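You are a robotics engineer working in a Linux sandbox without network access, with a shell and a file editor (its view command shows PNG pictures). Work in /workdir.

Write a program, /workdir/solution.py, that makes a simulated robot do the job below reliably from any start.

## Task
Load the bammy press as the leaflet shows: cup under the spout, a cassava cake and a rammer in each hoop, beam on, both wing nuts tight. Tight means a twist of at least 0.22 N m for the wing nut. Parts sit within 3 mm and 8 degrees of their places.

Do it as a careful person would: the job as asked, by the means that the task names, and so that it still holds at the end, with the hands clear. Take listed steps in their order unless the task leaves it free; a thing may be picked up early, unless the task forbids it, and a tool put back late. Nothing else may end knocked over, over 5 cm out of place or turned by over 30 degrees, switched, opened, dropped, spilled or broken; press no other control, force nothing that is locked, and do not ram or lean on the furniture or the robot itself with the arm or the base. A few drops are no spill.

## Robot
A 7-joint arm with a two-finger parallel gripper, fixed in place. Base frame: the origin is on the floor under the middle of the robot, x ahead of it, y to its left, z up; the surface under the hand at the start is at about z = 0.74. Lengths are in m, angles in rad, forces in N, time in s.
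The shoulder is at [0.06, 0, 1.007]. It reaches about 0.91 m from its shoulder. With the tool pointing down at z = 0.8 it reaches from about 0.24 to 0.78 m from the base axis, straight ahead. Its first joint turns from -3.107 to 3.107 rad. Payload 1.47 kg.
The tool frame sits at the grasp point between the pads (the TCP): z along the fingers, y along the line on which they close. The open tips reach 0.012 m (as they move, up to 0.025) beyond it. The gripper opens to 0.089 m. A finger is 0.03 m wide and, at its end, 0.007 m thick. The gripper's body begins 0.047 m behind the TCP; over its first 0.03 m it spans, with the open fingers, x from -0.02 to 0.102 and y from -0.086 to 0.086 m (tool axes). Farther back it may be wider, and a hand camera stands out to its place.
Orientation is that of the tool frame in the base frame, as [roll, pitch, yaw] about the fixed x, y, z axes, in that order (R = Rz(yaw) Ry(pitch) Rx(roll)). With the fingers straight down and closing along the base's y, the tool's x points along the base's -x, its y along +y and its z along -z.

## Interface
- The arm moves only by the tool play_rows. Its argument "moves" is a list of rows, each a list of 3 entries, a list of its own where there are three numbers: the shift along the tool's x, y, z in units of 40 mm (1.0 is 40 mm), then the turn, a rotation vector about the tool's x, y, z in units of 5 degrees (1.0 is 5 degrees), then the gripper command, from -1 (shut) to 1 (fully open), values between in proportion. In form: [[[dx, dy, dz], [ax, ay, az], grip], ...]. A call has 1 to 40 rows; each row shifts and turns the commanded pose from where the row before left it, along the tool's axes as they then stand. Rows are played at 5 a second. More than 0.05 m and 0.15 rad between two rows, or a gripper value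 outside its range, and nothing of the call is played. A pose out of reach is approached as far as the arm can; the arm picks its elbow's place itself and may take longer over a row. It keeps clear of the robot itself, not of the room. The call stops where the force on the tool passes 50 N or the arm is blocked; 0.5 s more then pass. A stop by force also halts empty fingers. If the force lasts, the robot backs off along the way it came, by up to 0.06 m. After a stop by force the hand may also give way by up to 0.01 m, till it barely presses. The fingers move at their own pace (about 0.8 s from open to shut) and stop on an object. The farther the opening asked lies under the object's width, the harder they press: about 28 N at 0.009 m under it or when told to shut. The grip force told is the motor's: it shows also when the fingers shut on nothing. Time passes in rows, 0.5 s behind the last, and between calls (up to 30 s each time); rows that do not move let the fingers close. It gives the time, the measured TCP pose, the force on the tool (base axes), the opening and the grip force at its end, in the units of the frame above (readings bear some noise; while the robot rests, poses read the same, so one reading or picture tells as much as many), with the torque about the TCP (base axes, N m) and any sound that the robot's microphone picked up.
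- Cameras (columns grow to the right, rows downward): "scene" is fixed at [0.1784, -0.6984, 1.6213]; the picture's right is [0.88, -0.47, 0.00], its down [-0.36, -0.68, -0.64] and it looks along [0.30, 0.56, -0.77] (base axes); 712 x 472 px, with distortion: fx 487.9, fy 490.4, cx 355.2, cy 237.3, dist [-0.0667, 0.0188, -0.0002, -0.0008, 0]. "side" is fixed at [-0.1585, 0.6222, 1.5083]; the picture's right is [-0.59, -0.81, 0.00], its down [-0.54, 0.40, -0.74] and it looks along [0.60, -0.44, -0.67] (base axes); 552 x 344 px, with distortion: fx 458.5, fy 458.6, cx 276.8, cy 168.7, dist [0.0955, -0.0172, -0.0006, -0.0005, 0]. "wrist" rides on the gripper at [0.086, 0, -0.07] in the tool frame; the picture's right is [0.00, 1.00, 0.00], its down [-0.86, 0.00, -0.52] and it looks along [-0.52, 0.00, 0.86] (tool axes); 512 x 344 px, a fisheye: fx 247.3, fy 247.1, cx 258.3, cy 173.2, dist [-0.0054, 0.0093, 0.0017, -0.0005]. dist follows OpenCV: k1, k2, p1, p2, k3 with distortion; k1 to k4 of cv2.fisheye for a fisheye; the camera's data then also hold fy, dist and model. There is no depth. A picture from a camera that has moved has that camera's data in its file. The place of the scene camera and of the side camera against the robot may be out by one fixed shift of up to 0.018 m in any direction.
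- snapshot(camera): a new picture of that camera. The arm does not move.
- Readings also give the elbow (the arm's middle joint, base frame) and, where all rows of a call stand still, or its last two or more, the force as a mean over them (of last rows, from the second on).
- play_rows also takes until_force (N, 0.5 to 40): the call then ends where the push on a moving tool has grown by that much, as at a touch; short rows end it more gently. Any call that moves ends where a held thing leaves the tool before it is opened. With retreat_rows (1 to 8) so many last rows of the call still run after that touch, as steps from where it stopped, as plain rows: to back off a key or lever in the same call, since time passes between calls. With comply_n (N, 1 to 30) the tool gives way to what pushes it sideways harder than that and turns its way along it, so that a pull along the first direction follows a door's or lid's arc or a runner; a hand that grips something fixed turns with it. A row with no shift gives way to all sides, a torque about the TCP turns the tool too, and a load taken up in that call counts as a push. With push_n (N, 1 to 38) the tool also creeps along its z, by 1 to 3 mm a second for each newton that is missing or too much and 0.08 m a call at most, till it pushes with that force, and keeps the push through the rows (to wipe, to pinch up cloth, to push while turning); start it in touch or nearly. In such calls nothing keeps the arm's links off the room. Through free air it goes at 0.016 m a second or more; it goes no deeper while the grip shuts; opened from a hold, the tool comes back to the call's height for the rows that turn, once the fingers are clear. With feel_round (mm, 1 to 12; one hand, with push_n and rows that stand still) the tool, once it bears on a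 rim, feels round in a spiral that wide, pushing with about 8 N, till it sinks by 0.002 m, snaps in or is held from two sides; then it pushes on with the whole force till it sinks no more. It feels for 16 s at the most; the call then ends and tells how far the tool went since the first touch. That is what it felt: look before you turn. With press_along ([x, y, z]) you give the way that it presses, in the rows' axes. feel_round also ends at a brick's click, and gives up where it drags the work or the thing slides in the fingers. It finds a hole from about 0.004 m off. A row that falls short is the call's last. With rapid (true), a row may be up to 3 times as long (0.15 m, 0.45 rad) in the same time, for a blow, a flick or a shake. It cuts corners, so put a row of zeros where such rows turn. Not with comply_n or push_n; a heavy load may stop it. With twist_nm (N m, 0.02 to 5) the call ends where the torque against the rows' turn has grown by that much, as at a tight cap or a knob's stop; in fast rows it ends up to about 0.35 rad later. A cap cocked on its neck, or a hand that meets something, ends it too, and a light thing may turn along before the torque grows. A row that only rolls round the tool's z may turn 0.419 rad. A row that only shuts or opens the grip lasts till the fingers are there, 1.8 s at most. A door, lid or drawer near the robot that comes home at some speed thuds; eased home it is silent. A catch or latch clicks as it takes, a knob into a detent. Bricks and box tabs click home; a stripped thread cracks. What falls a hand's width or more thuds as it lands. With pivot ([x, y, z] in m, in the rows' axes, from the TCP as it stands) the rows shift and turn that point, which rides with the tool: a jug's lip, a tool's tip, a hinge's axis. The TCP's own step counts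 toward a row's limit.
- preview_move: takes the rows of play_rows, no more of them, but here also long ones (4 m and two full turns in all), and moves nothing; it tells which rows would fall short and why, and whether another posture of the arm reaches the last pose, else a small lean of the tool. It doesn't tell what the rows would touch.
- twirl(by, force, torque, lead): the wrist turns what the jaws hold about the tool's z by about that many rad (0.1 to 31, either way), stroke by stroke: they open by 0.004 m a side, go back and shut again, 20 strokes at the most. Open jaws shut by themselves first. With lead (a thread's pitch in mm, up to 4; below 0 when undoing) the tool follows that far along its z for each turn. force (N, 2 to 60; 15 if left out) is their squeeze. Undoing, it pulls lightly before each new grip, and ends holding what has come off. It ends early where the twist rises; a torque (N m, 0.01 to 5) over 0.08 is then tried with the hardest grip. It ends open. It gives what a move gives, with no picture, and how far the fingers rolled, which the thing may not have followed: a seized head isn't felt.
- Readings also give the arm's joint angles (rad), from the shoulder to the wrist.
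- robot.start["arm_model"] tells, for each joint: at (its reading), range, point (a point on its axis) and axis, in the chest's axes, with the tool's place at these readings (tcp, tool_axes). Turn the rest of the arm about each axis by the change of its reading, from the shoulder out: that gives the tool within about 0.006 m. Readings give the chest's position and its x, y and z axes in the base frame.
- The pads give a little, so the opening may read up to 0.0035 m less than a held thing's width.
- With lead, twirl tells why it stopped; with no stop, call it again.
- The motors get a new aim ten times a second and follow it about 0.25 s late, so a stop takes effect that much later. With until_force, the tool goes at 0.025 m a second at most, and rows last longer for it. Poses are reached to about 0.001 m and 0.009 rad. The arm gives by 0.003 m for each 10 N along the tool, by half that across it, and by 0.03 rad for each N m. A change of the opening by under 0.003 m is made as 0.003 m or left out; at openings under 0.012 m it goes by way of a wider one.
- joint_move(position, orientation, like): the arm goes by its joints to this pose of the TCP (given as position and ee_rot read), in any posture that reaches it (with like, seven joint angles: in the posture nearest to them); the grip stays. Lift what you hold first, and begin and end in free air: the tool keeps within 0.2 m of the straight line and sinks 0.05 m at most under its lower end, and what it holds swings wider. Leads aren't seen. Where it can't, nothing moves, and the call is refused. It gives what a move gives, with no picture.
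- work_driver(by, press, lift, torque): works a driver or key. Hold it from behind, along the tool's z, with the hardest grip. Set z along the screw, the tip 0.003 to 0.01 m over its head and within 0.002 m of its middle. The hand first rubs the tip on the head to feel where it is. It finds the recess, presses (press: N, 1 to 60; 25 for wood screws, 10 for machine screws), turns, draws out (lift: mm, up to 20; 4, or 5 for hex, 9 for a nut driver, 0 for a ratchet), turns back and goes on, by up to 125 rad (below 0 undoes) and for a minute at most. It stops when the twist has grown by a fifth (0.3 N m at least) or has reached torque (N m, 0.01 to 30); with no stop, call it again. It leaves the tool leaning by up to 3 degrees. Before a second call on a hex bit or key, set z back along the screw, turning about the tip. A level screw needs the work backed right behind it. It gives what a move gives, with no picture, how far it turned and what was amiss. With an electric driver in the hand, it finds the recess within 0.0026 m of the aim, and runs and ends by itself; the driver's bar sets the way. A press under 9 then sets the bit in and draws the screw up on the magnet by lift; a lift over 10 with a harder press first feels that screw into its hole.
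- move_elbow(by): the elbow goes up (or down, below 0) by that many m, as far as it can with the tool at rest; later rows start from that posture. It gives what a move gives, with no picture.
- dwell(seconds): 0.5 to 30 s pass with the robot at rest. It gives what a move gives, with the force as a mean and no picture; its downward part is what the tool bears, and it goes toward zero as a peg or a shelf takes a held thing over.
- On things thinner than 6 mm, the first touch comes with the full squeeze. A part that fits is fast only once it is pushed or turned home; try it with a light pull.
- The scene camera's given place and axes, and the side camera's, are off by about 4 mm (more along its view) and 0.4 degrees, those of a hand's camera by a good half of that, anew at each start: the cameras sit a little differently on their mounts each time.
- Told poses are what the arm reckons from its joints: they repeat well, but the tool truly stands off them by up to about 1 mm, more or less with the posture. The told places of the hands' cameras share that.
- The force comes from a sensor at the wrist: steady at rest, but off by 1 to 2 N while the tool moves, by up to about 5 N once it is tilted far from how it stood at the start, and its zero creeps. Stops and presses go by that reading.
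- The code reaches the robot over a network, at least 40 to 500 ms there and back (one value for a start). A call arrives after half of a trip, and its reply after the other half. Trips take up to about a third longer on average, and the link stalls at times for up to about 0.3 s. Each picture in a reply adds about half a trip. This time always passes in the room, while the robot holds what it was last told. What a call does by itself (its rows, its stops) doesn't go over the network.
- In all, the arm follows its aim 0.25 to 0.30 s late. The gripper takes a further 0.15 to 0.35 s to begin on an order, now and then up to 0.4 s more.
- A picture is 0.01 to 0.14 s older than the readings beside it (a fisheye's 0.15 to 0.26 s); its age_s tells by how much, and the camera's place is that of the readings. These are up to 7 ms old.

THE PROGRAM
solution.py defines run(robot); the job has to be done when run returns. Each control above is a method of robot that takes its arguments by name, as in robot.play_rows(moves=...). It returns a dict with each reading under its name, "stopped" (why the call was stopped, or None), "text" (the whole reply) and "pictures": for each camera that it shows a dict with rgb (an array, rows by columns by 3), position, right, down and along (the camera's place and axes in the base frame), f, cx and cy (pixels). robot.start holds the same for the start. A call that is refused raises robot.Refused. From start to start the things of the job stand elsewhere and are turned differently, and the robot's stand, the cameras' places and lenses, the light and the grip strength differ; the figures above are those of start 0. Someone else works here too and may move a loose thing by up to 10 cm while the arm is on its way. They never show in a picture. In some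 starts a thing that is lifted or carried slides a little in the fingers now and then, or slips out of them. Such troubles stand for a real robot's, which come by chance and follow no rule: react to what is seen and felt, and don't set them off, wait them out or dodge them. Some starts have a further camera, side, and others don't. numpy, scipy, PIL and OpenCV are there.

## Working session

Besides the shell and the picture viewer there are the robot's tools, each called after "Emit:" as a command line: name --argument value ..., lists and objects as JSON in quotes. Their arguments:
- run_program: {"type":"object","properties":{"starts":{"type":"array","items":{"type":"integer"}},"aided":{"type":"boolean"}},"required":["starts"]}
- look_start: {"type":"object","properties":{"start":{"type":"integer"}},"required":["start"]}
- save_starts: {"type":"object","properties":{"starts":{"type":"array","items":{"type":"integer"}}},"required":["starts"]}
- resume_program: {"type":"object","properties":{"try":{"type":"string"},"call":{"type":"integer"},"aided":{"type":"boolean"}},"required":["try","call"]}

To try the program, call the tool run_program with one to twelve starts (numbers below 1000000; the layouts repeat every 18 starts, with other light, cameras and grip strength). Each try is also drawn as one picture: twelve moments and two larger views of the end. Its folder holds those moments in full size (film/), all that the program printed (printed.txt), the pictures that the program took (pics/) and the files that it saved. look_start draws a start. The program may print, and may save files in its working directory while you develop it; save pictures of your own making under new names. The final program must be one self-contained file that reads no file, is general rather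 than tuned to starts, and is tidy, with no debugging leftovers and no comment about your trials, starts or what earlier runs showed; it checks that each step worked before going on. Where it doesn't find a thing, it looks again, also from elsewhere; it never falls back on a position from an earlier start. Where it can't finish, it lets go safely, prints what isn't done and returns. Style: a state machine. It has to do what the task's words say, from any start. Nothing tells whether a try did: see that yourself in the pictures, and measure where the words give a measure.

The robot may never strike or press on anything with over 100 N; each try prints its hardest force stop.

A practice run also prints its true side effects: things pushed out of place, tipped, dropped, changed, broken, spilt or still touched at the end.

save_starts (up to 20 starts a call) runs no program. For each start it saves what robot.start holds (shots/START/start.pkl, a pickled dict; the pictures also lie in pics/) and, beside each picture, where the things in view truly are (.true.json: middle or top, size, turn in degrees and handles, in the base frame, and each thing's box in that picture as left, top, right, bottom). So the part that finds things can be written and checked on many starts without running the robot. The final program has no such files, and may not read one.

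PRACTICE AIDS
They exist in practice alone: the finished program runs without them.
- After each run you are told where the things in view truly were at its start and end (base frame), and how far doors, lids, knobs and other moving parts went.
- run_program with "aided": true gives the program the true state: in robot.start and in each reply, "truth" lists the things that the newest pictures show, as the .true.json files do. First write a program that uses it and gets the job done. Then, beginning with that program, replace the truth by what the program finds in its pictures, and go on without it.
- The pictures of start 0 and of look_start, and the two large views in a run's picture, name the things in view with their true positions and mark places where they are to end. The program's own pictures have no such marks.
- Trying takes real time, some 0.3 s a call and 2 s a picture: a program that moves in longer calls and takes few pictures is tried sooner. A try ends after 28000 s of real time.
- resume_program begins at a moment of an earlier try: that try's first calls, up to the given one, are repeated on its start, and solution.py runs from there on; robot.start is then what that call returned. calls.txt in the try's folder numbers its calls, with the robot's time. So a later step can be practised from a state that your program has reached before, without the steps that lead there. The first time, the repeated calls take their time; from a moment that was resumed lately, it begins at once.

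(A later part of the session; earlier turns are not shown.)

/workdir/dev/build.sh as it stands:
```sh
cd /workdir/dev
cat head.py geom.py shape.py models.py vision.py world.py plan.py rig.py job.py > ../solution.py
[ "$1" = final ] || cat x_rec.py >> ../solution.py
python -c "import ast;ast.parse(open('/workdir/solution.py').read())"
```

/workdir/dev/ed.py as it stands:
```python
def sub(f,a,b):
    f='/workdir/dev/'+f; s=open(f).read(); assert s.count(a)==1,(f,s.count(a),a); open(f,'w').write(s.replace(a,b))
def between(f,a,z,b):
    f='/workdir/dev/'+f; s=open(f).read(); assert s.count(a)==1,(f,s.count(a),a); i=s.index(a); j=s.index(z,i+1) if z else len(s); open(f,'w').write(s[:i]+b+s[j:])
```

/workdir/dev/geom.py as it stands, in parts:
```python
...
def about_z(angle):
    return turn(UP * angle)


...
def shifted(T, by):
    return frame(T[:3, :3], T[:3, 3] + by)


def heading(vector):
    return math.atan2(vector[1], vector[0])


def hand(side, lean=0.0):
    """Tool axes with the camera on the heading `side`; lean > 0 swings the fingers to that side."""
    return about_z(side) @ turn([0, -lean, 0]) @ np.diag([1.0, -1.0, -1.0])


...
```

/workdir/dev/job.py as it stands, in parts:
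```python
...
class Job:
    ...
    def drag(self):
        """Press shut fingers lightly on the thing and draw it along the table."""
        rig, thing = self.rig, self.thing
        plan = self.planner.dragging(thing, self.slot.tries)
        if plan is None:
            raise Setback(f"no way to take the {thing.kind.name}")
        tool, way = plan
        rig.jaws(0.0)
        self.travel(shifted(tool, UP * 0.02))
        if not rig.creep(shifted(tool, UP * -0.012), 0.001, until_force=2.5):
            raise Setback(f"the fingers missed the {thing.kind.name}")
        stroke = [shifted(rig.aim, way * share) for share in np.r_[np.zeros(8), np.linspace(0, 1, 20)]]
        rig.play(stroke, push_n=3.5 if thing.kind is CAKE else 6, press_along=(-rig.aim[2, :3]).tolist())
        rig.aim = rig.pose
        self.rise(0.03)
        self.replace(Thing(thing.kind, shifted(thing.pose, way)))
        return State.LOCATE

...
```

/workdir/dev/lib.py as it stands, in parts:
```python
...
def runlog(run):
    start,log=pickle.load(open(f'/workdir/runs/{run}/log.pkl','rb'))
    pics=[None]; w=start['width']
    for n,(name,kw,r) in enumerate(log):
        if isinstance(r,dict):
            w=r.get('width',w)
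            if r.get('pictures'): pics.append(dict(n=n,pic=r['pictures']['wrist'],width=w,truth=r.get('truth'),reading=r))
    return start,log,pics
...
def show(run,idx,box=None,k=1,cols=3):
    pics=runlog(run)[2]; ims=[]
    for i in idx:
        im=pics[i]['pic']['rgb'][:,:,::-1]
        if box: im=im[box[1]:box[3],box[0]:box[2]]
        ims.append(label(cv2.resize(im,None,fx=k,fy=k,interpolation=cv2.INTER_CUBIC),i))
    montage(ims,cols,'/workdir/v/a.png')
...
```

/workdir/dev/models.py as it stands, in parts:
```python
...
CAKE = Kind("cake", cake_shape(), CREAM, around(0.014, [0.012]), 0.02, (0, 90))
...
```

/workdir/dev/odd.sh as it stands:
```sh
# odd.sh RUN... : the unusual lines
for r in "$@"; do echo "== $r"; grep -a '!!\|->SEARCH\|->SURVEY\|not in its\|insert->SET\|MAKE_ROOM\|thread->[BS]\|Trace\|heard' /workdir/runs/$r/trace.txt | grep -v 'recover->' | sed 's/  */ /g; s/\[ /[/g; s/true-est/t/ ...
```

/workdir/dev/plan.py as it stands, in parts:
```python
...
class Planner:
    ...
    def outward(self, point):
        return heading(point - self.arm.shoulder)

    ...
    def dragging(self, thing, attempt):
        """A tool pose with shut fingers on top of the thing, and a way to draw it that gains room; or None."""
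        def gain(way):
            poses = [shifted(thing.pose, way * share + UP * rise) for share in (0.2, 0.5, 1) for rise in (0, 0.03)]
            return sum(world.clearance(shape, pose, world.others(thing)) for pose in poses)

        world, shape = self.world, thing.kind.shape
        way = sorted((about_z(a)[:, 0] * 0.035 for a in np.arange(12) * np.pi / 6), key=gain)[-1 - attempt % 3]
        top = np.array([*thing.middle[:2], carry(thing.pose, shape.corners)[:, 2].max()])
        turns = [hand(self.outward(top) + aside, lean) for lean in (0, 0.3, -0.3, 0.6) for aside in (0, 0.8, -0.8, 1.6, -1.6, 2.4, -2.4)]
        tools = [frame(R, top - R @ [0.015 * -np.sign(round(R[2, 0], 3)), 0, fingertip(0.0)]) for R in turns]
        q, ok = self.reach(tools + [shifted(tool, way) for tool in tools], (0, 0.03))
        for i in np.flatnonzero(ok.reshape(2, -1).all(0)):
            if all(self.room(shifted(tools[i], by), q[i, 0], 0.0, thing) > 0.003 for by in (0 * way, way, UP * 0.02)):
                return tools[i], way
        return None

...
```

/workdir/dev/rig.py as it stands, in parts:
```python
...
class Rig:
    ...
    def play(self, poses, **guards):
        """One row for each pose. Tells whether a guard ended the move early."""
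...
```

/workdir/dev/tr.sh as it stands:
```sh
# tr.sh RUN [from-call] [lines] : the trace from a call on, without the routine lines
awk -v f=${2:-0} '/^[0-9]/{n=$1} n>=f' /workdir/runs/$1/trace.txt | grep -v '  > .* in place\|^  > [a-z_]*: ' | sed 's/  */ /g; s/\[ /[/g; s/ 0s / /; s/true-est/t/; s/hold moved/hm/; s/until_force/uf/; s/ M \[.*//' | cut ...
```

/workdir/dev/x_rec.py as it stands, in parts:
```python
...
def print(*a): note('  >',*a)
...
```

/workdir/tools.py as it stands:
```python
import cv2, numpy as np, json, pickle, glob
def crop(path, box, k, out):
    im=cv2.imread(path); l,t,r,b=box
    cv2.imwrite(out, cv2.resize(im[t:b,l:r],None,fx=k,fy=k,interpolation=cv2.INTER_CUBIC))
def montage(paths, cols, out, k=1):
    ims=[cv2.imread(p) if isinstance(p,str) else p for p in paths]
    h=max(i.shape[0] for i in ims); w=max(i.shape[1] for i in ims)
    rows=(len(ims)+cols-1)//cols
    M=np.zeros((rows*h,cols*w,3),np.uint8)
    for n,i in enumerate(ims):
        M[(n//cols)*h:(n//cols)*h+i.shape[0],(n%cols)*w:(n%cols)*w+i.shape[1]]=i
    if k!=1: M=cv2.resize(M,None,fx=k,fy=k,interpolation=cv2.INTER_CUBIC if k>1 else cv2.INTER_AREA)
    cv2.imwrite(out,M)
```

Emit:
run_program --starts '[72,73,74,75,76,77,78,79,80,81,82,83]' --aided true

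```text
start 72: the program ran to its end; ended at 1254 s after 671 calls; force stops 0; side effects: none; picture: runs/032_start72/film.png
truly, at the start (base frame, m): enamel drip cup middle [0.65, -0.112, 0.76], turned -14.0 degrees; drain board middle [0.375, 0.154, 0.749], turned 83.0 degrees; press beam middle [0.342, -0.28, 0.75], turned -85.0 degrees; steel hoop middle [0.635, 0.082, 0.758], turned 93.0 degrees; cassava cake middle [0.355, 0.454, 0.75], turned 116.0 degrees; wooden rammer middle [0.314, -0.038, 0.758], turned -180.0 degrees; steel hoop middle [0.471, 0.543, 0.758], turned 100.0 degrees; cassava cake middle [0.651, 0.33, 0.75], turned 82.0 degrees; wooden rammer middle [0.648, -0.427, 0.758], turned 45.0 degrees; steel hoop middle [0.51, 0.219, 0.758], turned -159.0 degrees; cassava cake middle [0.546, 0.388, 0.754], turned 27.0 degrees; wooden rammer middle [0.552, -0.496, 0.758], turned 163.0 degrees; wing nut middle [0.438, -0.374, 0.749], turned 147.0 degrees; wing nut middle [0.569, -0.335, 0.749], turned 147.0 degrees
truly, at the end (base frame, m): enamel drip cup middle [0.482, 0.0, 0.772], turned 16.0 degrees; drain board middle [0.531, 0.0, 0.807], turned -90.0 degrees; press beam middle [0.545, 0.0, 0.879], turned 90.0 degrees; steel hoop middle [0.546, 0.001, 0.83], turned 78.0 degrees; cassava cake middle [0.547, -0.069, 0.822], turned 11.0 degrees; wooden rammer middle [0.546, 0.001, 0.85], turned -166.0 degrees; steel hoop middle [0.546, -0.07, 0.83], turned -21.0 degrees; cassava cake middle [0.546, 0.001, 0.822], turned 60.0 degrees; wooden rammer middle [0.546, 0.071, 0.85], turned 155.0 degrees; steel hoop middle [0.545, 0.071, 0.83], turned 51.0 degrees; cassava cake middle [0.547, 0.071, 0.822], turned 27.0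 degrees; wooden rammer middle [0.547, -0.07, 0.85], turned 180.0 degrees; wing nut middle [0.545, -0.125, 0.9], turned -170.0 degrees; wing nut middle [0.545, 0.125, 0.9], turned -135.0 degrees; leaflet middle [0.796, 0.038, 0.873], turned -89.0 degrees
['  > the press is loaded']

start 73: the program ran to its end; ended at 1261 s after 646 calls; force stops 0; side effects: none; picture: runs/032_start73/film.png
truly, at the start (base frame, m): enamel drip cup middle [0.572, -0.177, 0.76], turned 170.0 degrees; drain board middle [0.264, 0.21, 0.749], turned -84.0 degrees; press beam middle [0.31, -0.163, 0.75], turned -85.0 degrees; steel hoop middle [0.441, 0.314, 0.758], turned -41.0 degrees; cassava cake middle [0.483, 0.553, 0.75], turned -172.0 degrees; wooden rammer middle [0.608, -0.086, 0.758], turned -4.0 degrees; steel hoop middle [0.556, 0.363, 0.758], turned -27.0 degrees; cassava cake middle [0.246, 0.427, 0.75], turned 80.0 degrees; wooden rammer middle [0.416, -0.19, 0.758], turned 46.0 degrees; steel hoop middle [0.366, 0.203, 0.758], turned -169.0 degrees; cassava cake middle [0.324, 0.567, 0.75], turned -68.0 degrees; wooden rammer middle [0.575, -0.288, 0.758], turned 178.0 degrees; wing nut middle [0.672, -0.284, 0.749], turned -104.0 degrees; wing nut middle [0.673, -0.375, 0.749], turned -135.0 degrees; green cutting mat middle [0.46, 0.46, 0.742], turned -90.0 degrees
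truly, at the end (base frame, m): enamel drip cup middle [0.431, 0.05, 0.772], turned -132.0 degrees; drain board middle [0.481, 0.05, 0.807], turned -90.0 degrees; press beam middle [0.495, 0.049, 0.879], turned 90.0 degrees; steel hoop middle [0.496, 0.12, 0.83], turned -26.0 degrees; cassava cake middle [0.496, 0.12, 0.822], turned 167.0 degrees; wooden rammer middle [0.496, 0.05, 0.85], turned 11.0 degrees; steel hoop middle [0.495, -0.02, 0.83], turned 4.0 degrees; cassava cake middle [0.497, 0.051, 0.822], turned 18.0 degrees; wooden rammer middle [0.496, 0.119, 0.85], turned 106.0 degrees; steel hoop middle [0.496, 0.05, 0.83], turned 11.0 degrees; cassava cake middle [0.495, -0.021, 0.822], turned -168.0 degrees; wooden rammer middle [0.496, -0.02, 0.85], turned 179.0 degrees; wing nut middle [0.495, 0.175, 0.9], turned -124.0 degrees; wing nut middle [0.495, -0.075, 0.9], turned -171.0 degrees; leaflet middle [0.77, -0.029, 0.873], turned -92.0 degrees
['  > the press is loaded']

start 74: the program ran to its end; ended at 1181 s after 631 calls; force stops 0; side effects: none; picture: runs/032_start74/film.png
truly, at the start (base frame, m): enamel drip cup middle [0.392, 0.206, 0.76], turned -89.0 degrees; drain board middle [0.225, 0.345, 0.749], turned -47.0 degrees; press beam middle [0.676, 0.196, 0.75], turned -131.0 degrees; steel hoop middle [0.305, 0.608, 0.758], turned -86.0 degrees; cassava cake middle [0.013, 0.558, 0.75], turned 163.0 degrees; wooden rammer middle [0.486, 0.004, 0.758], turned -58.0 degrees; steel hoop middle [0.469, 0.563, 0.758], turned -144.0 degrees; cassava cake middle [0.19, 0.501, 0.75], turned -47.0 degrees; wooden rammer middle [0.69, 0.048, 0.758], turned -131.0 degrees; steel hoop middle [0.108, 0.509, 0.758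], turned 44.0 degrees; cassava cake middle [0.101, 0.775, 0.75], turned 29.0 degrees; wooden rammer middle [0.5, 0.113, 0.758], turned 148.0 degrees; wing nut middle [0.751, 0.149, 0.749], turned -60.0 degrees; wing nut middle [0.584, 0.418, 0.749], turned 107.0 degrees
truly, at the end (base frame, m): enamel drip cup middle [0.411, 0.341, 0.772], turned -74.0 degrees; drain board middle [0.446, 0.376, 0.807], turned -45.0 degrees; press beam middle [0.457, 0.385, 0.879], turned -45.0 degrees; steel hoop middle [0.407, 0.436, 0.83], turned -55.0 degrees; cassava cake middle [0.407, 0.437, 0.822], turned 154.0 degrees; wooden rammer middle [0.408, 0.437, 0.85], turned 18.0 degrees; steel hoop middle [0.457, 0.387, 0.83], turned 171.0 degrees; cassava cake middle [0.457, 0.387, 0.822], turned -83.0 degrees; wooden rammer middle [0.508, 0.337, 0.85], turned -115.0 degrees; steel hoop middle [0.507, 0.337, 0.83], turned -60.0 degrees; cassava cake middle [0.508, 0.338, 0.822], turned -20.0 degrees; wooden rammer middle [0.457, 0.387, 0.85], turned 178.0 degrees; wing nut middle [0.544, 0.297, 0.9], turned -117.0 degrees; wing nut middle [0.368, 0.474, 0.9], turned -83.0 degrees; leaflet middle [0.657, 0.583, 0.873], turned -46.0 degrees
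['  > the press is loaded']

start 75: the program ran to its end; ended at 1233 s after 687 calls; force stops 0; side effects: none; picture: runs/032_start75/film.png
truly, at the start (base frame, m): enamel drip cup middle [0.734, -0.102, 0.76], turned -82.0 degrees; drain board middle [0.412, 0.158, 0.749], turned -97.0 degrees; press beam middle [0.399, -0.21, 0.75], turned -88.0 degrees; steel hoop middle [0.429, 0.522, 0.758], turned 138.0 degrees; cassava cake middle [0.606, 0.526, 0.75], turned 69.0 degrees; wooden rammer middle [0.329, -0.216, 0.758], turned -106.0 degrees; steel hoop middle [0.38, 0.407, 0.758], turned 6.0 degrees; cassava cake middle [0.661, 0.24, 0.75], turned -153.0 degrees; wooden rammer middle [0.76, -0.44, 0.758], turned 1.0 degrees; steel hoop middle [0.527, 0.236, 0.758], turned 42.0 degrees; cassava cake middle [0.723, 0.433, 0.75], turned 105.0 degrees; wooden rammer middle [0.647, -0.328, 0.758], turned 84.0 degrees; wing nut middle [0.475, -0.104, 0.749], turned 116.0 degrees; wing nut middle [0.498, -0.347, 0.749], turned -110.0 degrees; green cutting mat middle [0.56, 0.41, 0.742], turned -90.0 degrees
truly, at the end (base frame, m): enamel drip cup middle [0.532, 0.0, 0.772], turned -51.0 degrees; drain board middle [0.581, 0.001, 0.807], turned -90.0 degrees; press beam middle [0.596, 0.0, 0.879], turned -90.0 degrees; steel hoop middle [0.596, -0.07, 0.83], turned 19.0 degrees; cassava cake middle [0.596, -0.07, 0.822], turned -9.0 degrees; wooden rammer middle [0.597, 0.07, 0.85], turned -29.0 degrees; steel hoop middle [0.596, 0.071, 0.83], turned -99.0 degrees; cassava cake middle [0.596, 0.0, 0.822], turned -169.0 degrees; wooden rammer middle [0.597, -0.07, 0.85], turned 47.0 degrees; steel hoop middle [0.596, 0.001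, 0.83], turned 40.0 degrees; cassava cake middle [0.597, 0.07, 0.822], turned 97.0 degrees; wooden rammer middle [0.597, 0.001, 0.85], turned 114.0 degrees; wing nut middle [0.595, 0.125, 0.9], turned -137.0 degrees; wing nut middle [0.595, -0.125, 0.9], turned -169.0 degrees
['  > the press is loaded']

start 76: the program ran to its end; ended at 1477 s after 664 calls; force stops 0; side effects: none; picture: runs/032_start76/film.png
truly, at the start (base frame, m): enamel drip cup middle [0.521, -0.333, 0.76], turned 115.0 degrees; drain board middle [0.269, 0.115, 0.749], turned -114.0 degrees; press beam middle [0.319, -0.247, 0.75], turned 113.0 degrees; steel hoop middle [0.264, 0.346, 0.758], turned -109.0 degrees; cassava cake middle [0.428, 0.324, 0.752], turned 148.0 degrees; wooden rammer middle [0.414, -0.515, 0.758], turned 78.0 degrees; steel hoop middle [0.592, 0.099, 0.758], turned 32.0 degrees; cassava cake middle [0.441, 0.208, 0.75], turned 171.0 degrees; wooden rammer middle [0.653, -0.408, 0.758], turned -104.0 degrees; steel hoop middle [0.528, 0.214, 0.758], turned 69.0 degrees; cassava cake middle [0.658, 0.289, 0.75], turned -139.0 degrees; wooden rammer middle [0.617, -0.282, 0.758], turned 93.0 degrees; wing nut middle [0.622, -0.132, 0.749], turned 57.0 degrees; wing nut middle [0.542, -0.441, 0.749], turned 81.0 degrees; green cutting mat middle [0.494, 0.383, 0.742], turned -82.0 degrees
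truly, at the end (base frame, m): enamel drip cup middle [0.432, -0.05, 0.772], turned 146.0 degrees; drain board middle [0.481, -0.05, 0.807], turned -90.0 degrees; press beam middle [0.495, -0.05, 0.879], turned 90.0 degrees; steel hoop middle [0.495, -0.12, 0.83], turned -109.0 degrees; cassava cake middle [0.495, -0.12, 0.822], turned 75.0 degrees; wooden rammer middle [0.496, -0.12, 0.85], turned 113.0 degrees; steel hoop middle [0.495, -0.05, 0.83], turned 34.0 degrees; cassava cake middle [0.495, -0.049, 0.822], turned 146.0 degrees; wooden rammer middle [0.497, 0.021, 0.85], turned -45.0 degrees; steel hoop middle [0.496, 0.021, 0.83], turned -21.0 degrees; cassava cake middle [0.496, 0.021, 0.822], turned -124.0 degrees; wooden rammer middle [0.496, -0.049, 0.85], turned 123.0 degrees; wing nut middle [0.495, 0.075, 0.9], turned -145.0 degrees; wing nut middle [0.495, -0.175, 0.9], turned -180.0 degrees; leaflet middle [0.769, -0.123, 0.873], turned -89.0 degrees
['  > the press is loaded']

start 77: the program ran to its end; ended at 1274 s after 643 calls; force stops 0; side effects: none; picture: runs/032_start77/film.png
truly, at the start (base frame, m): enamel drip cup middle [0.384, -0.036, 0.76], turned 17.0 degrees; drain board middle [0.326, 0.179, 0.749], turned -111.0 degrees; press beam middle [0.305, -0.187, 0.75], turned -95.0 degrees; steel hoop middle [0.706, 0.306, 0.758], turned 79.0 degrees; cassava cake middle [0.355, 0.427, 0.75], turned 2.0 degrees; wooden rammer middle [0.523, -0.265, 0.758], turned 57.0 degrees; steel hoop middle [0.489, 0.29, 0.758], turned -27.0 degrees; cassava cake middle [0.421, 0.515, 0.75], turned 177.0 degrees; wooden rammer middle [0.488, -0.473, 0.758], turned -82.0 degrees; steel hoop middle [0.322, 0.518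, 0.758], turned 35.0 degrees; cassava cake middle [0.622, 0.223, 0.75], turned 14.0 degrees; wooden rammer middle [0.713, -0.337, 0.758], turned 148.0 degrees; wing nut middle [0.624, 0.058, 0.749], turned 1.0 degrees; wing nut middle [0.523, -0.357, 0.749], turned -41.0 degrees
truly, at the end (base frame, m): enamel drip cup middle [0.481, 0.0, 0.772], turned 17.0 degrees; drain board middle [0.53, 0.0, 0.807], turned -90.0 degrees; press beam middle [0.545, 0.0, 0.879], turned 90.0 degrees; steel hoop middle [0.545, 0.069, 0.83], turned 124.0 degrees; cassava cake middle [0.545, 0.07, 0.822], turned -8.0 degrees; wooden rammer middle [0.546, 0.0, 0.85], turned 86.0 degrees; steel hoop middle [0.545, 0.0, 0.83], turned -57.0 degrees; cassava cake middle [0.544, -0.07, 0.822], turned 81.0 degrees; wooden rammer middle [0.544, -0.071, 0.85], turned -66.0 degrees; steel hoop middle [0.544, -0.07, 0.83], turned 31.0 degrees; cassava cake middle [0.545, 0.0, 0.822], turned -12.0 degrees; wooden rammer middle [0.545, 0.07, 0.85], turned -167.0 degrees; wing nut middle [0.545, 0.125, 0.9], turned -128.0 degrees; wing nut middle [0.545, -0.125, 0.9], turned -163.0 degrees; leaflet middle [0.824, 0.031, 0.873], turned -93.0 degrees
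['  > the press is loaded']

start 78: the program ran to its end; ended at 1236 s after 684 calls; force stops 0; side effects: none; picture: runs/032_start78/film.png
truly, at the start (base frame, m): enamel drip cup middle [0.619, -0.106, 0.76], turned -55.0 degrees; drain board middle [0.26, 0.008, 0.749], turned -93.0 degrees; press beam middle [0.267, -0.411, 0.75], turned 106.0 degrees; steel hoop middle [0.608, 0.164, 0.758], turned -152.0 degrees; cassava cake middle [0.29, 0.31, 0.75], turned -118.0 degrees; wooden rammer middle [0.624, -0.442, 0.758], turned -93.0 degrees; steel hoop middle [0.422, 0.079, 0.758], turned 162.0 degrees; cassava cake middle [0.712, 0.261, 0.75], turned 126.0 degrees; wooden rammer middle [0.653, -0.643, 0.758], turned -133.0 degrees; steel hoop middle [0.571, 0.07, 0.758], turned 81.0 degrees; cassava cake middle [0.436, 0.387, 0.75], turned -112.0 degrees; wooden rammer middle [0.495, -0.609, 0.758], turned -88.0 degrees; wing nut middle [0.469, -0.5, 0.749], turned -32.0 degrees; wing nut middle [0.535, -0.457, 0.749], turned -127.0 degrees; green cutting mat middle [0.46, 0.26, 0.742], turned -90.0 degrees
truly, at the end (base frame, m): enamel drip cup middle [0.431, -0.149, 0.772], turned -40.0 degrees; drain board middle [0.481, -0.149, 0.807], turned -90.0 degrees; press beam middle [0.495, -0.15, 0.879], turned 90.0 degrees; steel hoop middle [0.496, -0.219, 0.83], turned 133.0 degrees; cassava cake middle [0.495, -0.078, 0.822], turned 138.0 degrees; wooden rammer middle [0.495, -0.148, 0.85], turned -64.0 degrees; steel hoop middle [0.495, -0.078, 0.83], turned 41.0 degrees; cassava cake middle [0.495, -0.148, 0.822], turned 100.0 degrees; wooden rammer middle [0.496, -0.219, 0.85], turned -118.0 degrees; steel hoop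 middle [0.495, -0.148, 0.83], turned 66.0 degrees; cassava cake middle [0.496, -0.219, 0.822], turned 158.0 degrees; wooden rammer middle [0.495, -0.078, 0.85], turned -75.0 degrees; wing nut middle [0.495, -0.275, 0.9], turned -175.0 degrees; wing nut middle [0.495, -0.025, 0.9], turned -135.0 degrees
['  > the press is loaded']

start 79: the program ran to its end; ended at 1311 s after 652 calls; force stops 0; side effects: none; picture: runs/032_start79/film.png
truly, at the start (base frame, m): enamel drip cup middle [0.35, -0.263, 0.76], turned -1.0 degrees; drain board middle [0.287, 0.11, 0.749], turned -96.0 degrees; press beam middle [0.289, -0.295, 0.75], turned -91.0 degrees; steel hoop middle [0.58, 0.011, 0.758], turned -59.0 degrees; cassava cake middle [0.681, 0.184, 0.75], turned 100.0 degrees; wooden rammer middle [0.227, -0.332, 0.758], turned -111.0 degrees; steel hoop middle [0.288, 0.337, 0.758], turned -149.0 degrees; cassava cake middle [0.543, 0.263, 0.752], turned -14.0 degrees; wooden rammer middle [0.664, -0.43, 0.758], turned 55.0 degrees; steel hoop middle [0.527, 0.432, 0.758], turned -109.0 degrees; cassava cake middle [0.741, 0.27, 0.75], turned 144.0 degrees; wooden rammer middle [0.398, -0.48, 0.758], turned -136.0 degrees; wing nut middle [0.495, -0.379, 0.749], turned 67.0 degrees; wing nut middle [0.596, -0.154, 0.749], turned 111.0 degrees; leaflet middle [0.745, -0.122, 0.873], turned -85.0 degrees
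truly, at the end (base frame, m): enamel drip cup middle [0.432, -0.1, 0.772], turned 14.0 degrees; drain board middle [0.48, -0.101, 0.807], turned -90.0 degrees; press beam middle [0.495, -0.101, 0.879], turned -90.0 degrees; steel hoop middle [0.496, -0.101, 0.83], turned 91.0 degrees; cassava cake middle [0.496, -0.1, 0.822], turned 66.0 degrees; wooden rammer middle [0.496, -0.101, 0.85], turned -68.0 degrees; steel hoop middle [0.495, -0.03, 0.83], turned 91.0 degrees; cassava cake middle [0.495, -0.029, 0.822], turned -79.0 degrees; wooden rammer middle [0.496, -0.03, 0.85], turned 115.0 degrees; steel hoop middle [0.496, -0.171, 0.83], turned 146.0 degrees; cassava cake middle [0.496, -0.17, 0.822], turned 78.0 degrees; wooden rammer middle [0.497, -0.172, 0.85], turned -107.0 degrees; wing nut middle [0.495, -0.225, 0.9], turned -176.0 degrees; wing nut middle [0.495, 0.025, 0.9], turned -138.0 degrees; leaflet middle [0.745, -0.122, 0.873], turned -85.0 degrees
['  > the press is loaded']

start 80: the program ran to its end; ended at 1375 s after 700 calls; force stops 0; side effects: none; picture: runs/032_start80/film.png
truly, at the start (base frame, m): enamel drip cup middle [0.292, 0.297, 0.76], turned 126.0 degrees; drain board middle [0.091, 0.432, 0.749], turned -42.0 degrees; press beam middle [0.535, -0.006, 0.75], turned 137.0 degrees; steel hoop middle [0.292, 0.609, 0.758], turned 17.0 degrees; cassava cake middle [0.366, 0.641, 0.75], turned 63.0 degrees; wooden rammer middle [0.832, 0.227, 0.758], turned -25.0 degrees; steel hoop middle [0.245, 0.536, 0.758], turned -170.0 degrees; cassava cake middle [-0.03, 0.645, 0.75], turned 138.0 degrees; wooden rammer middle [0.429, 0.225, 0.758], turned 164.0 degrees; steel hoop middle [0.232, 0.804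, 0.758], turned -39.0 degrees; cassava cake middle [0.141, 0.816, 0.75], turned -112.0 degrees; wooden rammer middle [0.733, 0.267, 0.758], turned -43.0 degrees; wing nut middle [0.61, 0.187, 0.749], turned 24.0 degrees; wing nut middle [0.693, 0.02, 0.749], turned -13.0 degrees
truly, at the end (base frame, m): enamel drip cup middle [0.411, 0.341, 0.772], turned 126.0 degrees; drain board middle [0.446, 0.376, 0.807], turned -45.0 degrees; press beam middle [0.457, 0.385, 0.879], turned -45.0 degrees; steel hoop middle [0.408, 0.436, 0.83], turned 47.0 degrees; cassava cake middle [0.457, 0.388, 0.822], turned 50.0 degrees; wooden rammer middle [0.507, 0.337, 0.85], turned -32.0 degrees; steel hoop middle [0.457, 0.387, 0.83], turned 145.0 degrees; cassava cake middle [0.507, 0.337, 0.822], turned 35.0 degrees; wooden rammer middle [0.457, 0.387, 0.85], turned 179.0 degrees; steel hoop middle [0.507, 0.336, 0.83], turned -8.0 degrees; cassava cake middle [0.408, 0.436, 0.822], turned -112.0 degrees; wooden rammer middle [0.408, 0.436, 0.85], turned 17.0 degrees; wing nut middle [0.368, 0.474, 0.9], turned -86.0 degrees; wing nut middle [0.544, 0.297, 0.9], turned -125.0 degrees
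['  > the press is loaded']

start 81: the program ran to its end; ended at 1425 s after 670 calls; force stops 0; side effects: none; picture: runs/032_start81/film.png
truly, at the start (base frame, m): enamel drip cup middle [0.228, -0.349, 0.76], turned 6.0 degrees; drain board middle [0.25, 0.311, 0.749], turned 93.0 degrees; press beam middle [0.291, -0.177, 0.75], turned -90.0 degrees; steel hoop middle [0.311, 0.109, 0.758], turned -154.0 degrees; cassava cake middle [0.638, 0.435, 0.75], turned -105.0 degrees; wooden rammer middle [0.495, -0.385, 0.758], turned 47.0 degrees; steel hoop middle [0.621, 0.105, 0.758], turned 3.0 degrees; cassava cake middle [0.586, 0.186, 0.75], turned -11.0 degrees; wooden rammer middle [0.353, -0.307, 0.758], turned -150.0 degrees; steel hoop middle [0.4, 0.297, 0.758], turned -82.0 degrees; cassava cake middle [0.491, 0.312, 0.75], turned -133.0 degrees; wooden rammer middle [0.374, -0.233, 0.758], turned 44.0 degrees; wing nut middle [0.684, -0.316, 0.749], turned 106.0 degrees; wing nut middle [0.452, -0.276, 0.749], turned -28.0 degrees; green cutting mat middle [0.46, 0.41, 0.742], turned -90.0 degrees
truly, at the end (base frame, m): enamel drip cup middle [0.431, 0.001, 0.772], turned 30.0 degrees; drain board middle [0.48, 0.0, 0.807], turned -90.0 degrees; press beam middle [0.496, -0.001, 0.879], turned 90.0 degrees; steel hoop middle [0.495, 0.07, 0.83], turned -124.0 degrees; cassava cake middle [0.495, -0.069, 0.822], turned -179.0 degrees; wooden rammer middle [0.496, -0.07, 0.85], turned 62.0 degrees; steel hoop middle [0.495, 0.0, 0.83], turned -57.0 degrees; cassava cake middle [0.496, 0.0, 0.822], turned 7.0 degrees; wooden rammer middle [0.495, 0.07, 0.85], turned -72.0 degrees; steel hoop middle [0.495, -0.07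, 0.83], turned 173.0 degrees; cassava cake middle [0.495, 0.069, 0.822], turned -125.0 degrees; wooden rammer middle [0.495, 0.0, 0.85], turned 76.0 degrees; wing nut middle [0.495, -0.125, 0.9], turned 176.0 degrees; wing nut middle [0.495, 0.125, 0.9], turned -120.0 degrees; leaflet middle [0.778, -0.04, 0.873], turned -87.0 degrees
['  > the press is loaded']

start 82: the program ran to its end; ended at 1255 s after 652 calls; force stops 0; side effects: none; picture: runs/032_start82/film.png
truly, at the start (base frame, m): enamel drip cup middle [0.284, -0.614, 0.76], turned 172.0 degrees; drain board middle [0.357, -0.121, 0.749], turned -135.0 degrees; press beam middle [0.07, -0.579, 0.75], turned -118.0 degrees; steel hoop middle [0.64, -0.312, 0.758], turned -110.0 degrees; cassava cake middle [0.754, -0.312, 0.75], turned 46.0 degrees; wooden rammer middle [0.099, -0.383, 0.758], turned -3.0 degrees; steel hoop middle [0.516, 0.073, 0.758], turned -158.0 degrees; cassava cake middle [0.745, -0.226, 0.75], turned 57.0 degrees; wooden rammer middle [0.176, -0.275, 0.758], turned 53.0 degrees; steel hoop middle [0.549, -0.243, 0.758], turned 98.0 degrees; cassava cake middle [0.591, 0.109, 0.75], turned 52.0 degrees; wooden rammer middle [0.016, -0.412, 0.758], turned 105.0 degrees; wing nut middle [0.28, -0.706, 0.749], turned 126.0 degrees; wing nut middle [0.242, -0.752, 0.749], turned -66.0 degrees; leaflet middle [0.601, -0.579, 0.873], turned -132.0 degrees
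truly, at the end (base frame, m): enamel drip cup middle [0.34, -0.341, 0.772], turned -149.0 degrees; drain board middle [0.376, -0.376, 0.807], turned -135.0 degrees; press beam middle [0.386, -0.386, 0.879], turned -135.0 degrees; steel hoop middle [0.436, -0.337, 0.83], turned -64.0 degrees; cassava cake middle [0.386, -0.387, 0.822], turned 46.0 degrees; wooden rammer middle [0.437, -0.337, 0.85], turned 72.0 degrees; steel hoop middle [0.337, -0.436, 0.83], turned 87.0 degrees; cassava cake middle [0.436, -0.337, 0.822], turned 60.0 degrees; wooden rammer middle [0.386, -0.387, 0.85], turned 69.0 degrees; steel hoop middle [0.386, -0.387, 0.83], turned 8.0 degrees; cassava cake middle [0.337, -0.436, 0.822], turned -57.0 degrees; wooden rammer middle [0.338, -0.436, 0.85], turned 117.0 degrees; wing nut middle [0.474, -0.297, 0.9], turned 168.0 degrees; wing nut middle [0.297, -0.474, 0.9], turned 131.0 degrees; leaflet middle [0.601, -0.579, 0.873], turned -132.0 degrees
['  > the press is loaded']

start 83: the program ran to its end; ended at 1344 s after 660 calls; force stops 0; side effects: none; picture: runs/032_start83/film.png
truly, at the start (base frame, m): enamel drip cup middle [0.67, -0.164, 0.76], turned -136.0 degrees; drain board middle [0.359, 0.138, 0.749], turned 88.0 degrees; press beam middle [0.355, -0.395, 0.75], turned 94.0 degrees; steel hoop middle [0.49, 0.162, 0.758], turned -8.0 degrees; cassava cake middle [0.529, 0.487, 0.75], turned -144.0 degrees; wooden rammer middle [0.367, -0.118, 0.758], turned -45.0 degrees; steel hoop middle [0.346, 0.439, 0.758], turned 123.0 degrees; cassava cake middle [0.671, 0.203, 0.75], turned -31.0 degrees; wooden rammer middle [0.624, -0.518, 0.758], turned -84.0 degrees; steel hoop middle [0.655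, 0.284, 0.758], turned 115.0 degrees; cassava cake middle [0.487, 0.232, 0.75], turned 92.0 degrees; wooden rammer middle [0.636, -0.315, 0.758], turned 8.0 degrees; wing nut middle [0.726, -0.367, 0.749], turned -60.0 degrees; wing nut middle [0.479, -0.313, 0.749], turned 47.0 degrees
truly, at the end (base frame, m): enamel drip cup middle [0.482, -0.05, 0.772], turned -124.0 degrees; drain board middle [0.531, -0.05, 0.807], turned -90.0 degrees; press beam middle [0.546, -0.05, 0.879], turned 90.0 degrees; steel hoop middle [0.546, -0.05, 0.83], turned -99.0 degrees; cassava cake middle [0.546, -0.12, 0.822], turned 121.0 degrees; wooden rammer middle [0.545, -0.051, 0.85], turned -30.0 degrees; steel hoop middle [0.547, -0.12, 0.83], turned 2.0 degrees; cassava cake middle [0.546, -0.05, 0.822], turned -47.0 degrees; wooden rammer middle [0.547, -0.121, 0.85], turned -66.0 degrees; steel hoop middle [0.547, 0.02, 0.83], turned 161.0 degrees; cassava cake middle [0.547, 0.02, 0.822], turned 101.0 degrees; wooden rammer middle [0.548, 0.02, 0.85], turned 68.0 degrees; wing nut middle [0.545, -0.175, 0.9], turned -178.0 degrees; wing nut middle [0.545, 0.075, 0.9], turned -154.0 degrees; leaflet middle [0.836, -0.017, 0.873], turned -90.0 degrees
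['  > the press is loaded']
```

```bash
cd /workdir/runs; N=8 sh ../dev/odd.sh 032_start*; grep -a -h 'turned to' 032_start*/trace.txt | awk '{printf "%s ",$6}'
```

```text
== 032_start72
85 p25 approach->SEARCH 0s drain board [359.8 154.2 749.4] tilt 0 sc 0.57 | t [-43.7 66.4 -0.8] tilt 0 style (0, 1) cost
== 032_start73
60 p20 approach->SEARCH 1s cup [570.9 -177. 759.4] tilt 0 sc 0.83 | t [40.4 31.8 -0.2] tilt 0 style (-10, 0) cost 0.8 di
== 032_start74
== 032_start75
395 p78 approach->MAKE_ROOM 1s wing nut [476.6 -104.9 749.2] tilt 90 sc 0.66 | t [-0.5 1.1 -0.8] tilt 90
400 p79 locate->SEARCH 0s wing nut [446.3 -122.4 749.2] tilt 90 sc 0.00 | t [35.9 34.6 -1.8] tilt 124
== 032_start76
119 p31 take !! stopped in row 4: the held thing left the tool; the commanded pose is now the measured one
== 032_start77
== 032_start78
192 p46 take !! the fingers missed the cake
209 p47 locate->SEARCH 0s cake [712.7 261.7 748. ] tilt 0 sc 0.66 | t [-28.8 -65.2 1.6] tilt 0
== 032_start79
== 032_start80
162 p41 approach->SEARCH 0s hoop [231.2 804.7 757.2] tilt 0 sc 0.81 | t [50.7 47.4 0.2] tilt 0 style (30, 0) cost 2.5 di
== 032_start81
545 p88 start_thread->SET_ASIDE 0s 
== 032_start82
== 032_start83
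63 p20 take !! stopped in row 4: the held thing left the tool; the commanded pose is now the measured one
0.45 0.44 0.43 0.52 0.50 0.51 0.45 0.45 0.43 0.54 0.44 0.49 0.40 0.37 0.44 0.44 0.47 0.47 0.41 0.49 0.46 0.55 0.45 0.49 
```

View /workdir/runs/032_start76/film.png

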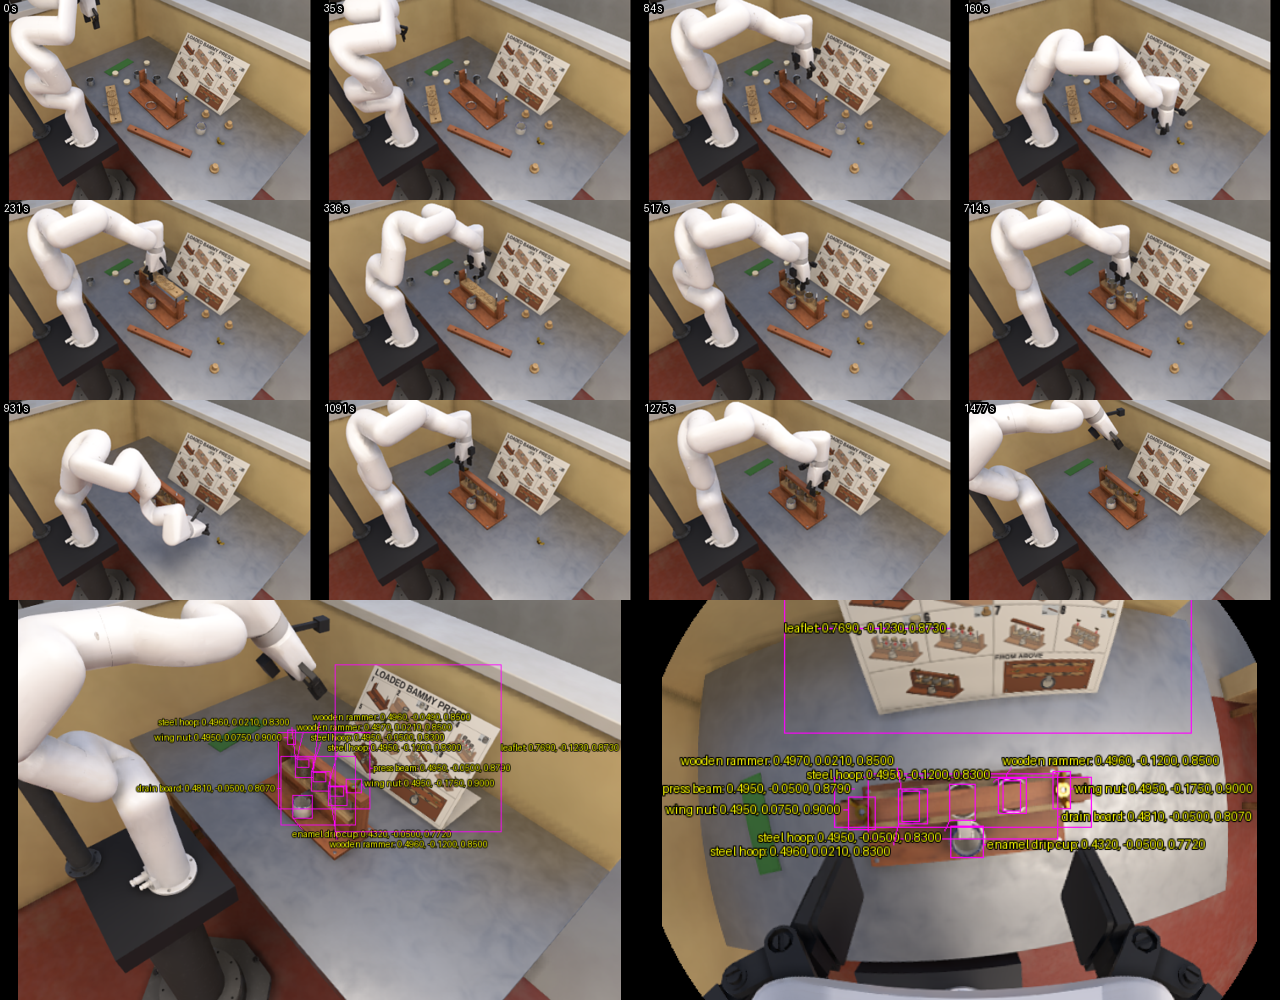

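```bash
cd /workdir/dev; sh tr.sh 032_start75 390 22; echo; sh tr.sh 032_start81 500 30; cat > /tmp/a.py <<'E'
exec(open('/workdir/dev/lib.py').read())
start,log,pics=runlog('032_start75')
for n in range(395,400):
    k=log[n]; print(n,k[0],{a:b for a,b in k[1].items() if a!='moves'},len(k[1].get('moves',[])),k[2]['position'],k[2]['ee_rot'],k[2]['wrist_force'],k[2]['stopped'],k[2]['width'])
show('032_start75',[78,79,83,84],k=1,cols=2)
E
python3 /tmp/a.py
```

```text
391 p78 locate->APPROACH 1s wing nut [476.6 -104.9 749.2] tilt 90 sc 0.66 | t [-0.5 1.1 -0.8] tilt 90
395 p78 approach->MAKE_ROOM 1s wing nut [476.6 -104.9 749.2] tilt 90 sc 0.66 | t [-0.5 1.1 -0.8] tilt 90
395 p78 make_room->DRAG 
 stop {'uf': 2.5} short by 12.2 F [-0.1, -0.1, 0.5]
395 p78 drag->LOCATE 
400 p79 locate->SEARCH wing nut [446.3 -122.4 749.2] tilt 90 sc 0.00 | t [35.9 34.6 -1.8] tilt 124
404 p82 search->LOCATE 3s wing nut [482.7 -87.8 747.9] tilt 124 sc 0.56 | t [-0.6 -0. -0.5] tilt 124
415 p83 locate->APPROACH 1s wing nut [482.5 -87.8 747.9] tilt 124 sc 0.64 | t [-0.3 0.1 -0.5] tilt 124
419 p84 approach->TAKE 2s wing nut [482.5 -87.6 747.9] tilt 124 sc 0.67 | t [-0.3 -0.2 -0.5] tilt 124 style (10, 5) cost 6.6 direct False
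422 p84 take->SET_ASIDE w 0.046 f 20.9
427 p84 set_aside->LOCATE 3s 
431 p85 locate->APPROACH 1s wing nut [561.4 -279.2 749.2] tilt 90 sc 0.63 | t [-0.2 0.4 -0.8] tilt 90
436 p86 approach->TAKE 1s wing nut [562.3 -279.5 749.2] tilt 90 sc 0.64 | t [-1.1 0.7 -0.7] tilt 90 style (0, 0) cost 2.3 direct False
439 p86 take->SET_ASIDE w 0.0304 f 20.7
444 p86 set_aside->LOCATE 1s 
448 p87 locate->APPROACH 1s wing nut [554.8 -253.7 751.4] tilt 0 sc 0.76 | t [-0.6 0.8 -1. ] tilt 0
452 p88 approach->TAKE 1s wing nut [554.7 -253.7 751.4] tilt 0 sc 0.75 | t [-0.6 0.8 -1. ] tilt 0 style (0, 0) cost 1.3 direct True
 p89 hm [0.5 0.4 -0. ] mm [0. 1.2 -0. ] deg e0.73 1 sc 0.73 | t [-0.3 0.9 -0.1] tilt 0
455 p89 take->BRING w 0.046 f 21.2
 p90 hm [0. 0.1 -0.1] mm [0. -0. -0.] deg e0.69 0 sc 0.69 | t [-1. -0.3 -0.6] tilt 1
 stop {'uf': 3} short by 5.0 F [-0.5, 0.5, 0.7]
463 p90 insert->START_THREAD 

506 p82 verify->CHOOSE wing nut [494. 126.2 900.2] tilt 0 sc 0.63 | t [-0. -0.3 -0.6] tilt 0 off goal [-0.2 0.2 0. ]
510 p83 locate->APPROACH 1s wing nut [683.6 -315.2 748.9] tilt 90 sc 0.70 | t [-0.6 0. -0.4] tilt 90
513 p84 approach->TAKE 1s wing nut [683.5 -315. 748.9] tilt 90 sc 0.64 | t [-0.5 -0.2 -0.4] tilt 90 style (0, 0) cost 0.2 direct False
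516 p84 take->SET_ASIDE w 0.0459 f 27.4
521 p84 set_aside->LOCATE 2s 
525 p85 locate->APPROACH 1s wing nut [529.8 -305.6 751.1] tilt 0 sc 0.67 | t [0.1 -0.5 -0.6] tilt 0
530 p86 approach->TAKE 1s wing nut [529.8 -305.5 751.1] tilt 0 sc 0.77 | t [0.1 -0.7 -0.6] tilt 0 style (0, 0) cost 0.2 direct True
 p87 hm [-0.1 -0.2 -0. ] mm [-0. 0. 0.] deg e0.75 0 sc 0.75 | t [0.2 0.3 0.3] tilt 0
533 p87 take->BRING w 0.0459 f 27.6
 p88 hm [0.1 -0. -0.9] mm [0. -0. -0.] deg e0.50 0 sc 0.50 | t [0.1 0.2 -0.1] tilt 4
 stop {'uf': 3} short by 3.0 F [0.7, -0.8, 0.8]
541 p88 insert->START_THREAD 
545 p88 start_thread->SET_ASIDE 
 stop {'uf': 3} short by 0.4 F [0.0, -0.9, 0.4]
548 p88 set_aside->LOCATE 1s 
552 p89 locate->APPROACH wing nut [541.9 -302.8 751.1] tilt 0 sc 0.59 | t [-0.1 -0.3 -0.6] tilt 0
557 p90 approach->TAKE wing nut [541.8 -302.9 751.1] tilt 0 sc 0.65 | t [-0. -0.3 -0.5] tilt 0 style (0, 0) cost 0.0 direct True
 p91 hm [0.5 -0.2 -0. ] mm [-0. 1.3 0. ] deg e0.69 1 sc 0.69 | t [-0.1 0.3 -0.3] tilt 0
560 p91 take->BRING w 0.0456 f 27.6
 p92 hm [0.1 -0.1 -0.1] mm [-0. -0. 0.] deg e0.70 0 sc 0.70 | t [0.6 -0.2 0.5] tilt 1
 stop {'uf': 3} short by 5.1 F [0.1, -0.6, -0.4]
568 p92 insert->START_THREAD 
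 stop {'uf': 7} short by -15.0 F [-1.8, 0.4, -2.4]
572 p92 start_thread->TIGHTEN 
 stop {'twist_nm': 0.13} short by 0.4 F [-0.1, -0.1, 0.6]
 > wing nut turned to 0.49 N m
576 p92 tighten->VERIFY 
658 p93 verify->CHOOSE wing nut [494.3 -123.9 900.2] tilt 0 sc 0.53 | t [-0.4 -0.3 -0.6] tilt 0 off goal [0.3 0.1 0. ]
662 p93 choose->INSPECT 
662 p94 inspect->FINISH 
395 play_rows {} 1 [0.44, -0.1146, 0.8452] [3.14, -0.54, 0.258] [-0.6, 0.1, 0.3] None 0.0
396 play_rows {} 16 [0.4751, -0.1053, 0.8035] [-3.141, 0.0, -1.049] [-0.1, 0.5, 0.3] None 0.0
397 play_rows {'until_force': 2.5} 33 [0.4755, -0.1056, 0.7835] [-3.141, 0.0, -1.049] [-0.1, -0.1, 0.5] stopped in row 23: the force on the tool changed by as much as was asked; the commanded pose now lies on the row's line, as far along as the tool got 0.0
398 play_rows {'push_n': 6, 'press_along': [-0.0, 0.0005926535550994539, 0.9999998243808665]} 28 [0.4456, -0.1222, 0.7796] [-3.141, 0.0, -1.049] [-0.1, 0.2, 0.3] None 0.0
399 play_rows {} 3 [0.4453, -0.1221, 0.8101] [-3.14, -0.002, -1.049] [0.2, 0.2, 0.5] None 0.0
```

View /workdir/v/a.png

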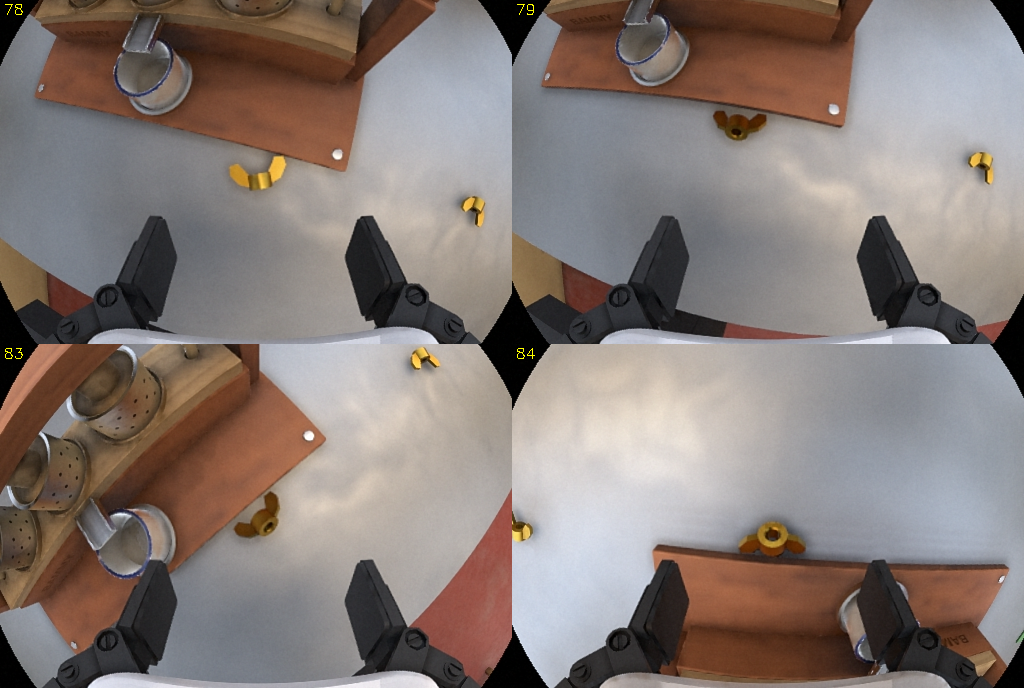

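```bash
cd /workdir/dev; cat > /tmp/e.py <<'E'
from ed import *
sub('job.py','''        stroke = [shifted(rig.aim, way * share) for share in np.r_[np.zeros(8), np.linspace(0, 1, 20)]]
        rig.play(stroke, push_n=3.5 if thing.kind is CAKE else 6, press_along=(-rig.aim[2, :3]).tolist())
''','''        stroke = [shifted(rig.aim, way * share) for share in np.r_[np.zeros(6), np.linspace(0, 1, 14)]]
        rig.play(stroke, push_n=3, press_along=(-rig.aim[2, :3]).tolist())
''')
sub('plan.py','''        turns = [hand(self.outward(top) + aside, lean) for lean in (0, 0.3, -0.3, 0.6) for aside in (0, 0.8, -0.8, 1.6, -1.6, 2.4, -2.4)]
''','''        sides = [heading(way) + aside + back for aside in (0, 0.5, -0.5, 1, -1, np.pi / 2) for back in (np.pi, 0)]
        turns = [hand(side, lean) for lean in (0, 0.3, -0.3, 0.6) for side in sides]
''')
sub('plan.py','''about_z(a)[:, 0] * 0.035 for''','''about_z(a)[:, 0] * 0.03 for''')
E
PYTHONPATH=. python3 /tmp/e.py; PYTHONPATH=. python3 x_resume.py 032_start75 395 DRAG "job.take=lambda: State.DONE"
```

```text
Traceback (most recent call last):
  File "/workdir/dev/x_resume.py", line 2, in <module>
    from lib import *
  File "/workdir/dev/lib.py", line 2, in <module>
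    from tools import montage
  File "/workdir/tools.py", line 1, in <module>
    import cv2, numpy as np, json, pickle, glob
ModuleNotFoundError: No module named 'cv2'
```

```bash
cd /workdir/dev; echo $PYTHONPATH; python3 x_resume.py 032_start75 395 DRAG "job.take=lambda: State.DONE"; sed -n 393,398p ../runs/032_start75/calls.txt
```

```text
call 395 402511
393 671.6 s joint_move
394 672.6 s dwell
395 672.8 s snapshot
396 675.7 s play_rows
397 679.9 s play_rows
398 685.0 s play_rows
```

Emit:
resume_program --try "032_start75" --call 395 --aided true

```text
start 75: the program ran to its end; ended at 700 s after 13 calls; force stops 0; side effects: none; picture: runs/033_start75/film.png
truly, at the start (base frame, m): enamel drip cup middle [0.734, -0.102, 0.76], turned -82.0 degrees; drain board middle [0.412, 0.158, 0.749], turned -97.0 degrees; press beam middle [0.399, -0.21, 0.75], turned -88.0 degrees; steel hoop middle [0.429, 0.522, 0.758], turned 138.0 degrees; cassava cake middle [0.606, 0.526, 0.75], turned 69.0 degrees; wooden rammer middle [0.329, -0.216, 0.758], turned -106.0 degrees; steel hoop middle [0.38, 0.407, 0.758], turned 6.0 degrees; cassava cake middle [0.661, 0.24, 0.75], turned -153.0 degrees; wooden rammer middle [0.76, -0.44, 0.758], turned 1.0 degrees; steel hoop middle [0.527, 0.236, 0.758], turned 42.0 degrees; cassava cake middle [0.723, 0.433, 0.75], turned 105.0 degrees; wooden rammer middle [0.647, -0.328, 0.758], turned 84.0 degrees; wing nut middle [0.475, -0.104, 0.749], turned 116.0 degrees; wing nut middle [0.498, -0.347, 0.749], turned -110.0 degrees; green cutting mat middle [0.56, 0.41, 0.742], turned -90.0 degrees
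truly, at the end (base frame, m): enamel drip cup middle [0.532, 0.0, 0.772], turned -51.0 degrees; drain board middle [0.581, 0.001, 0.807], turned -90.0 degrees; press beam middle [0.596, 0.0, 0.879], turned -90.0 degrees; steel hoop middle [0.596, -0.07, 0.83], turned 19.0 degrees; cassava cake middle [0.596, -0.07, 0.822], turned -9.0 degrees; wooden rammer middle [0.597, 0.07, 0.85], turned -29.0 degrees; steel hoop middle [0.596, 0.071, 0.83], turned -99.0 degrees; cassava cake middle [0.596, 0.0, 0.822], turned -169.0 degrees; wooden rammer middle [0.597, -0.07, 0.85], turned 47.0 degrees; steel hoop middle [0.596, 0.001, 0.83], turned 40.0 degrees; cassava cake middle [0.597, 0.07, 0.822], turned 97.0 degrees; wooden rammer middle [0.597, 0.001, 0.85], turned 114.0 degrees; wing nut middle [0.459, -0.099, 0.749], turned 114.0 degrees; wing nut middle [0.498, -0.347, 0.749], turned -110.0 degrees; leaflet middle [0.89, -0.082, 0.873], turned -90.0 degrees
[]
```

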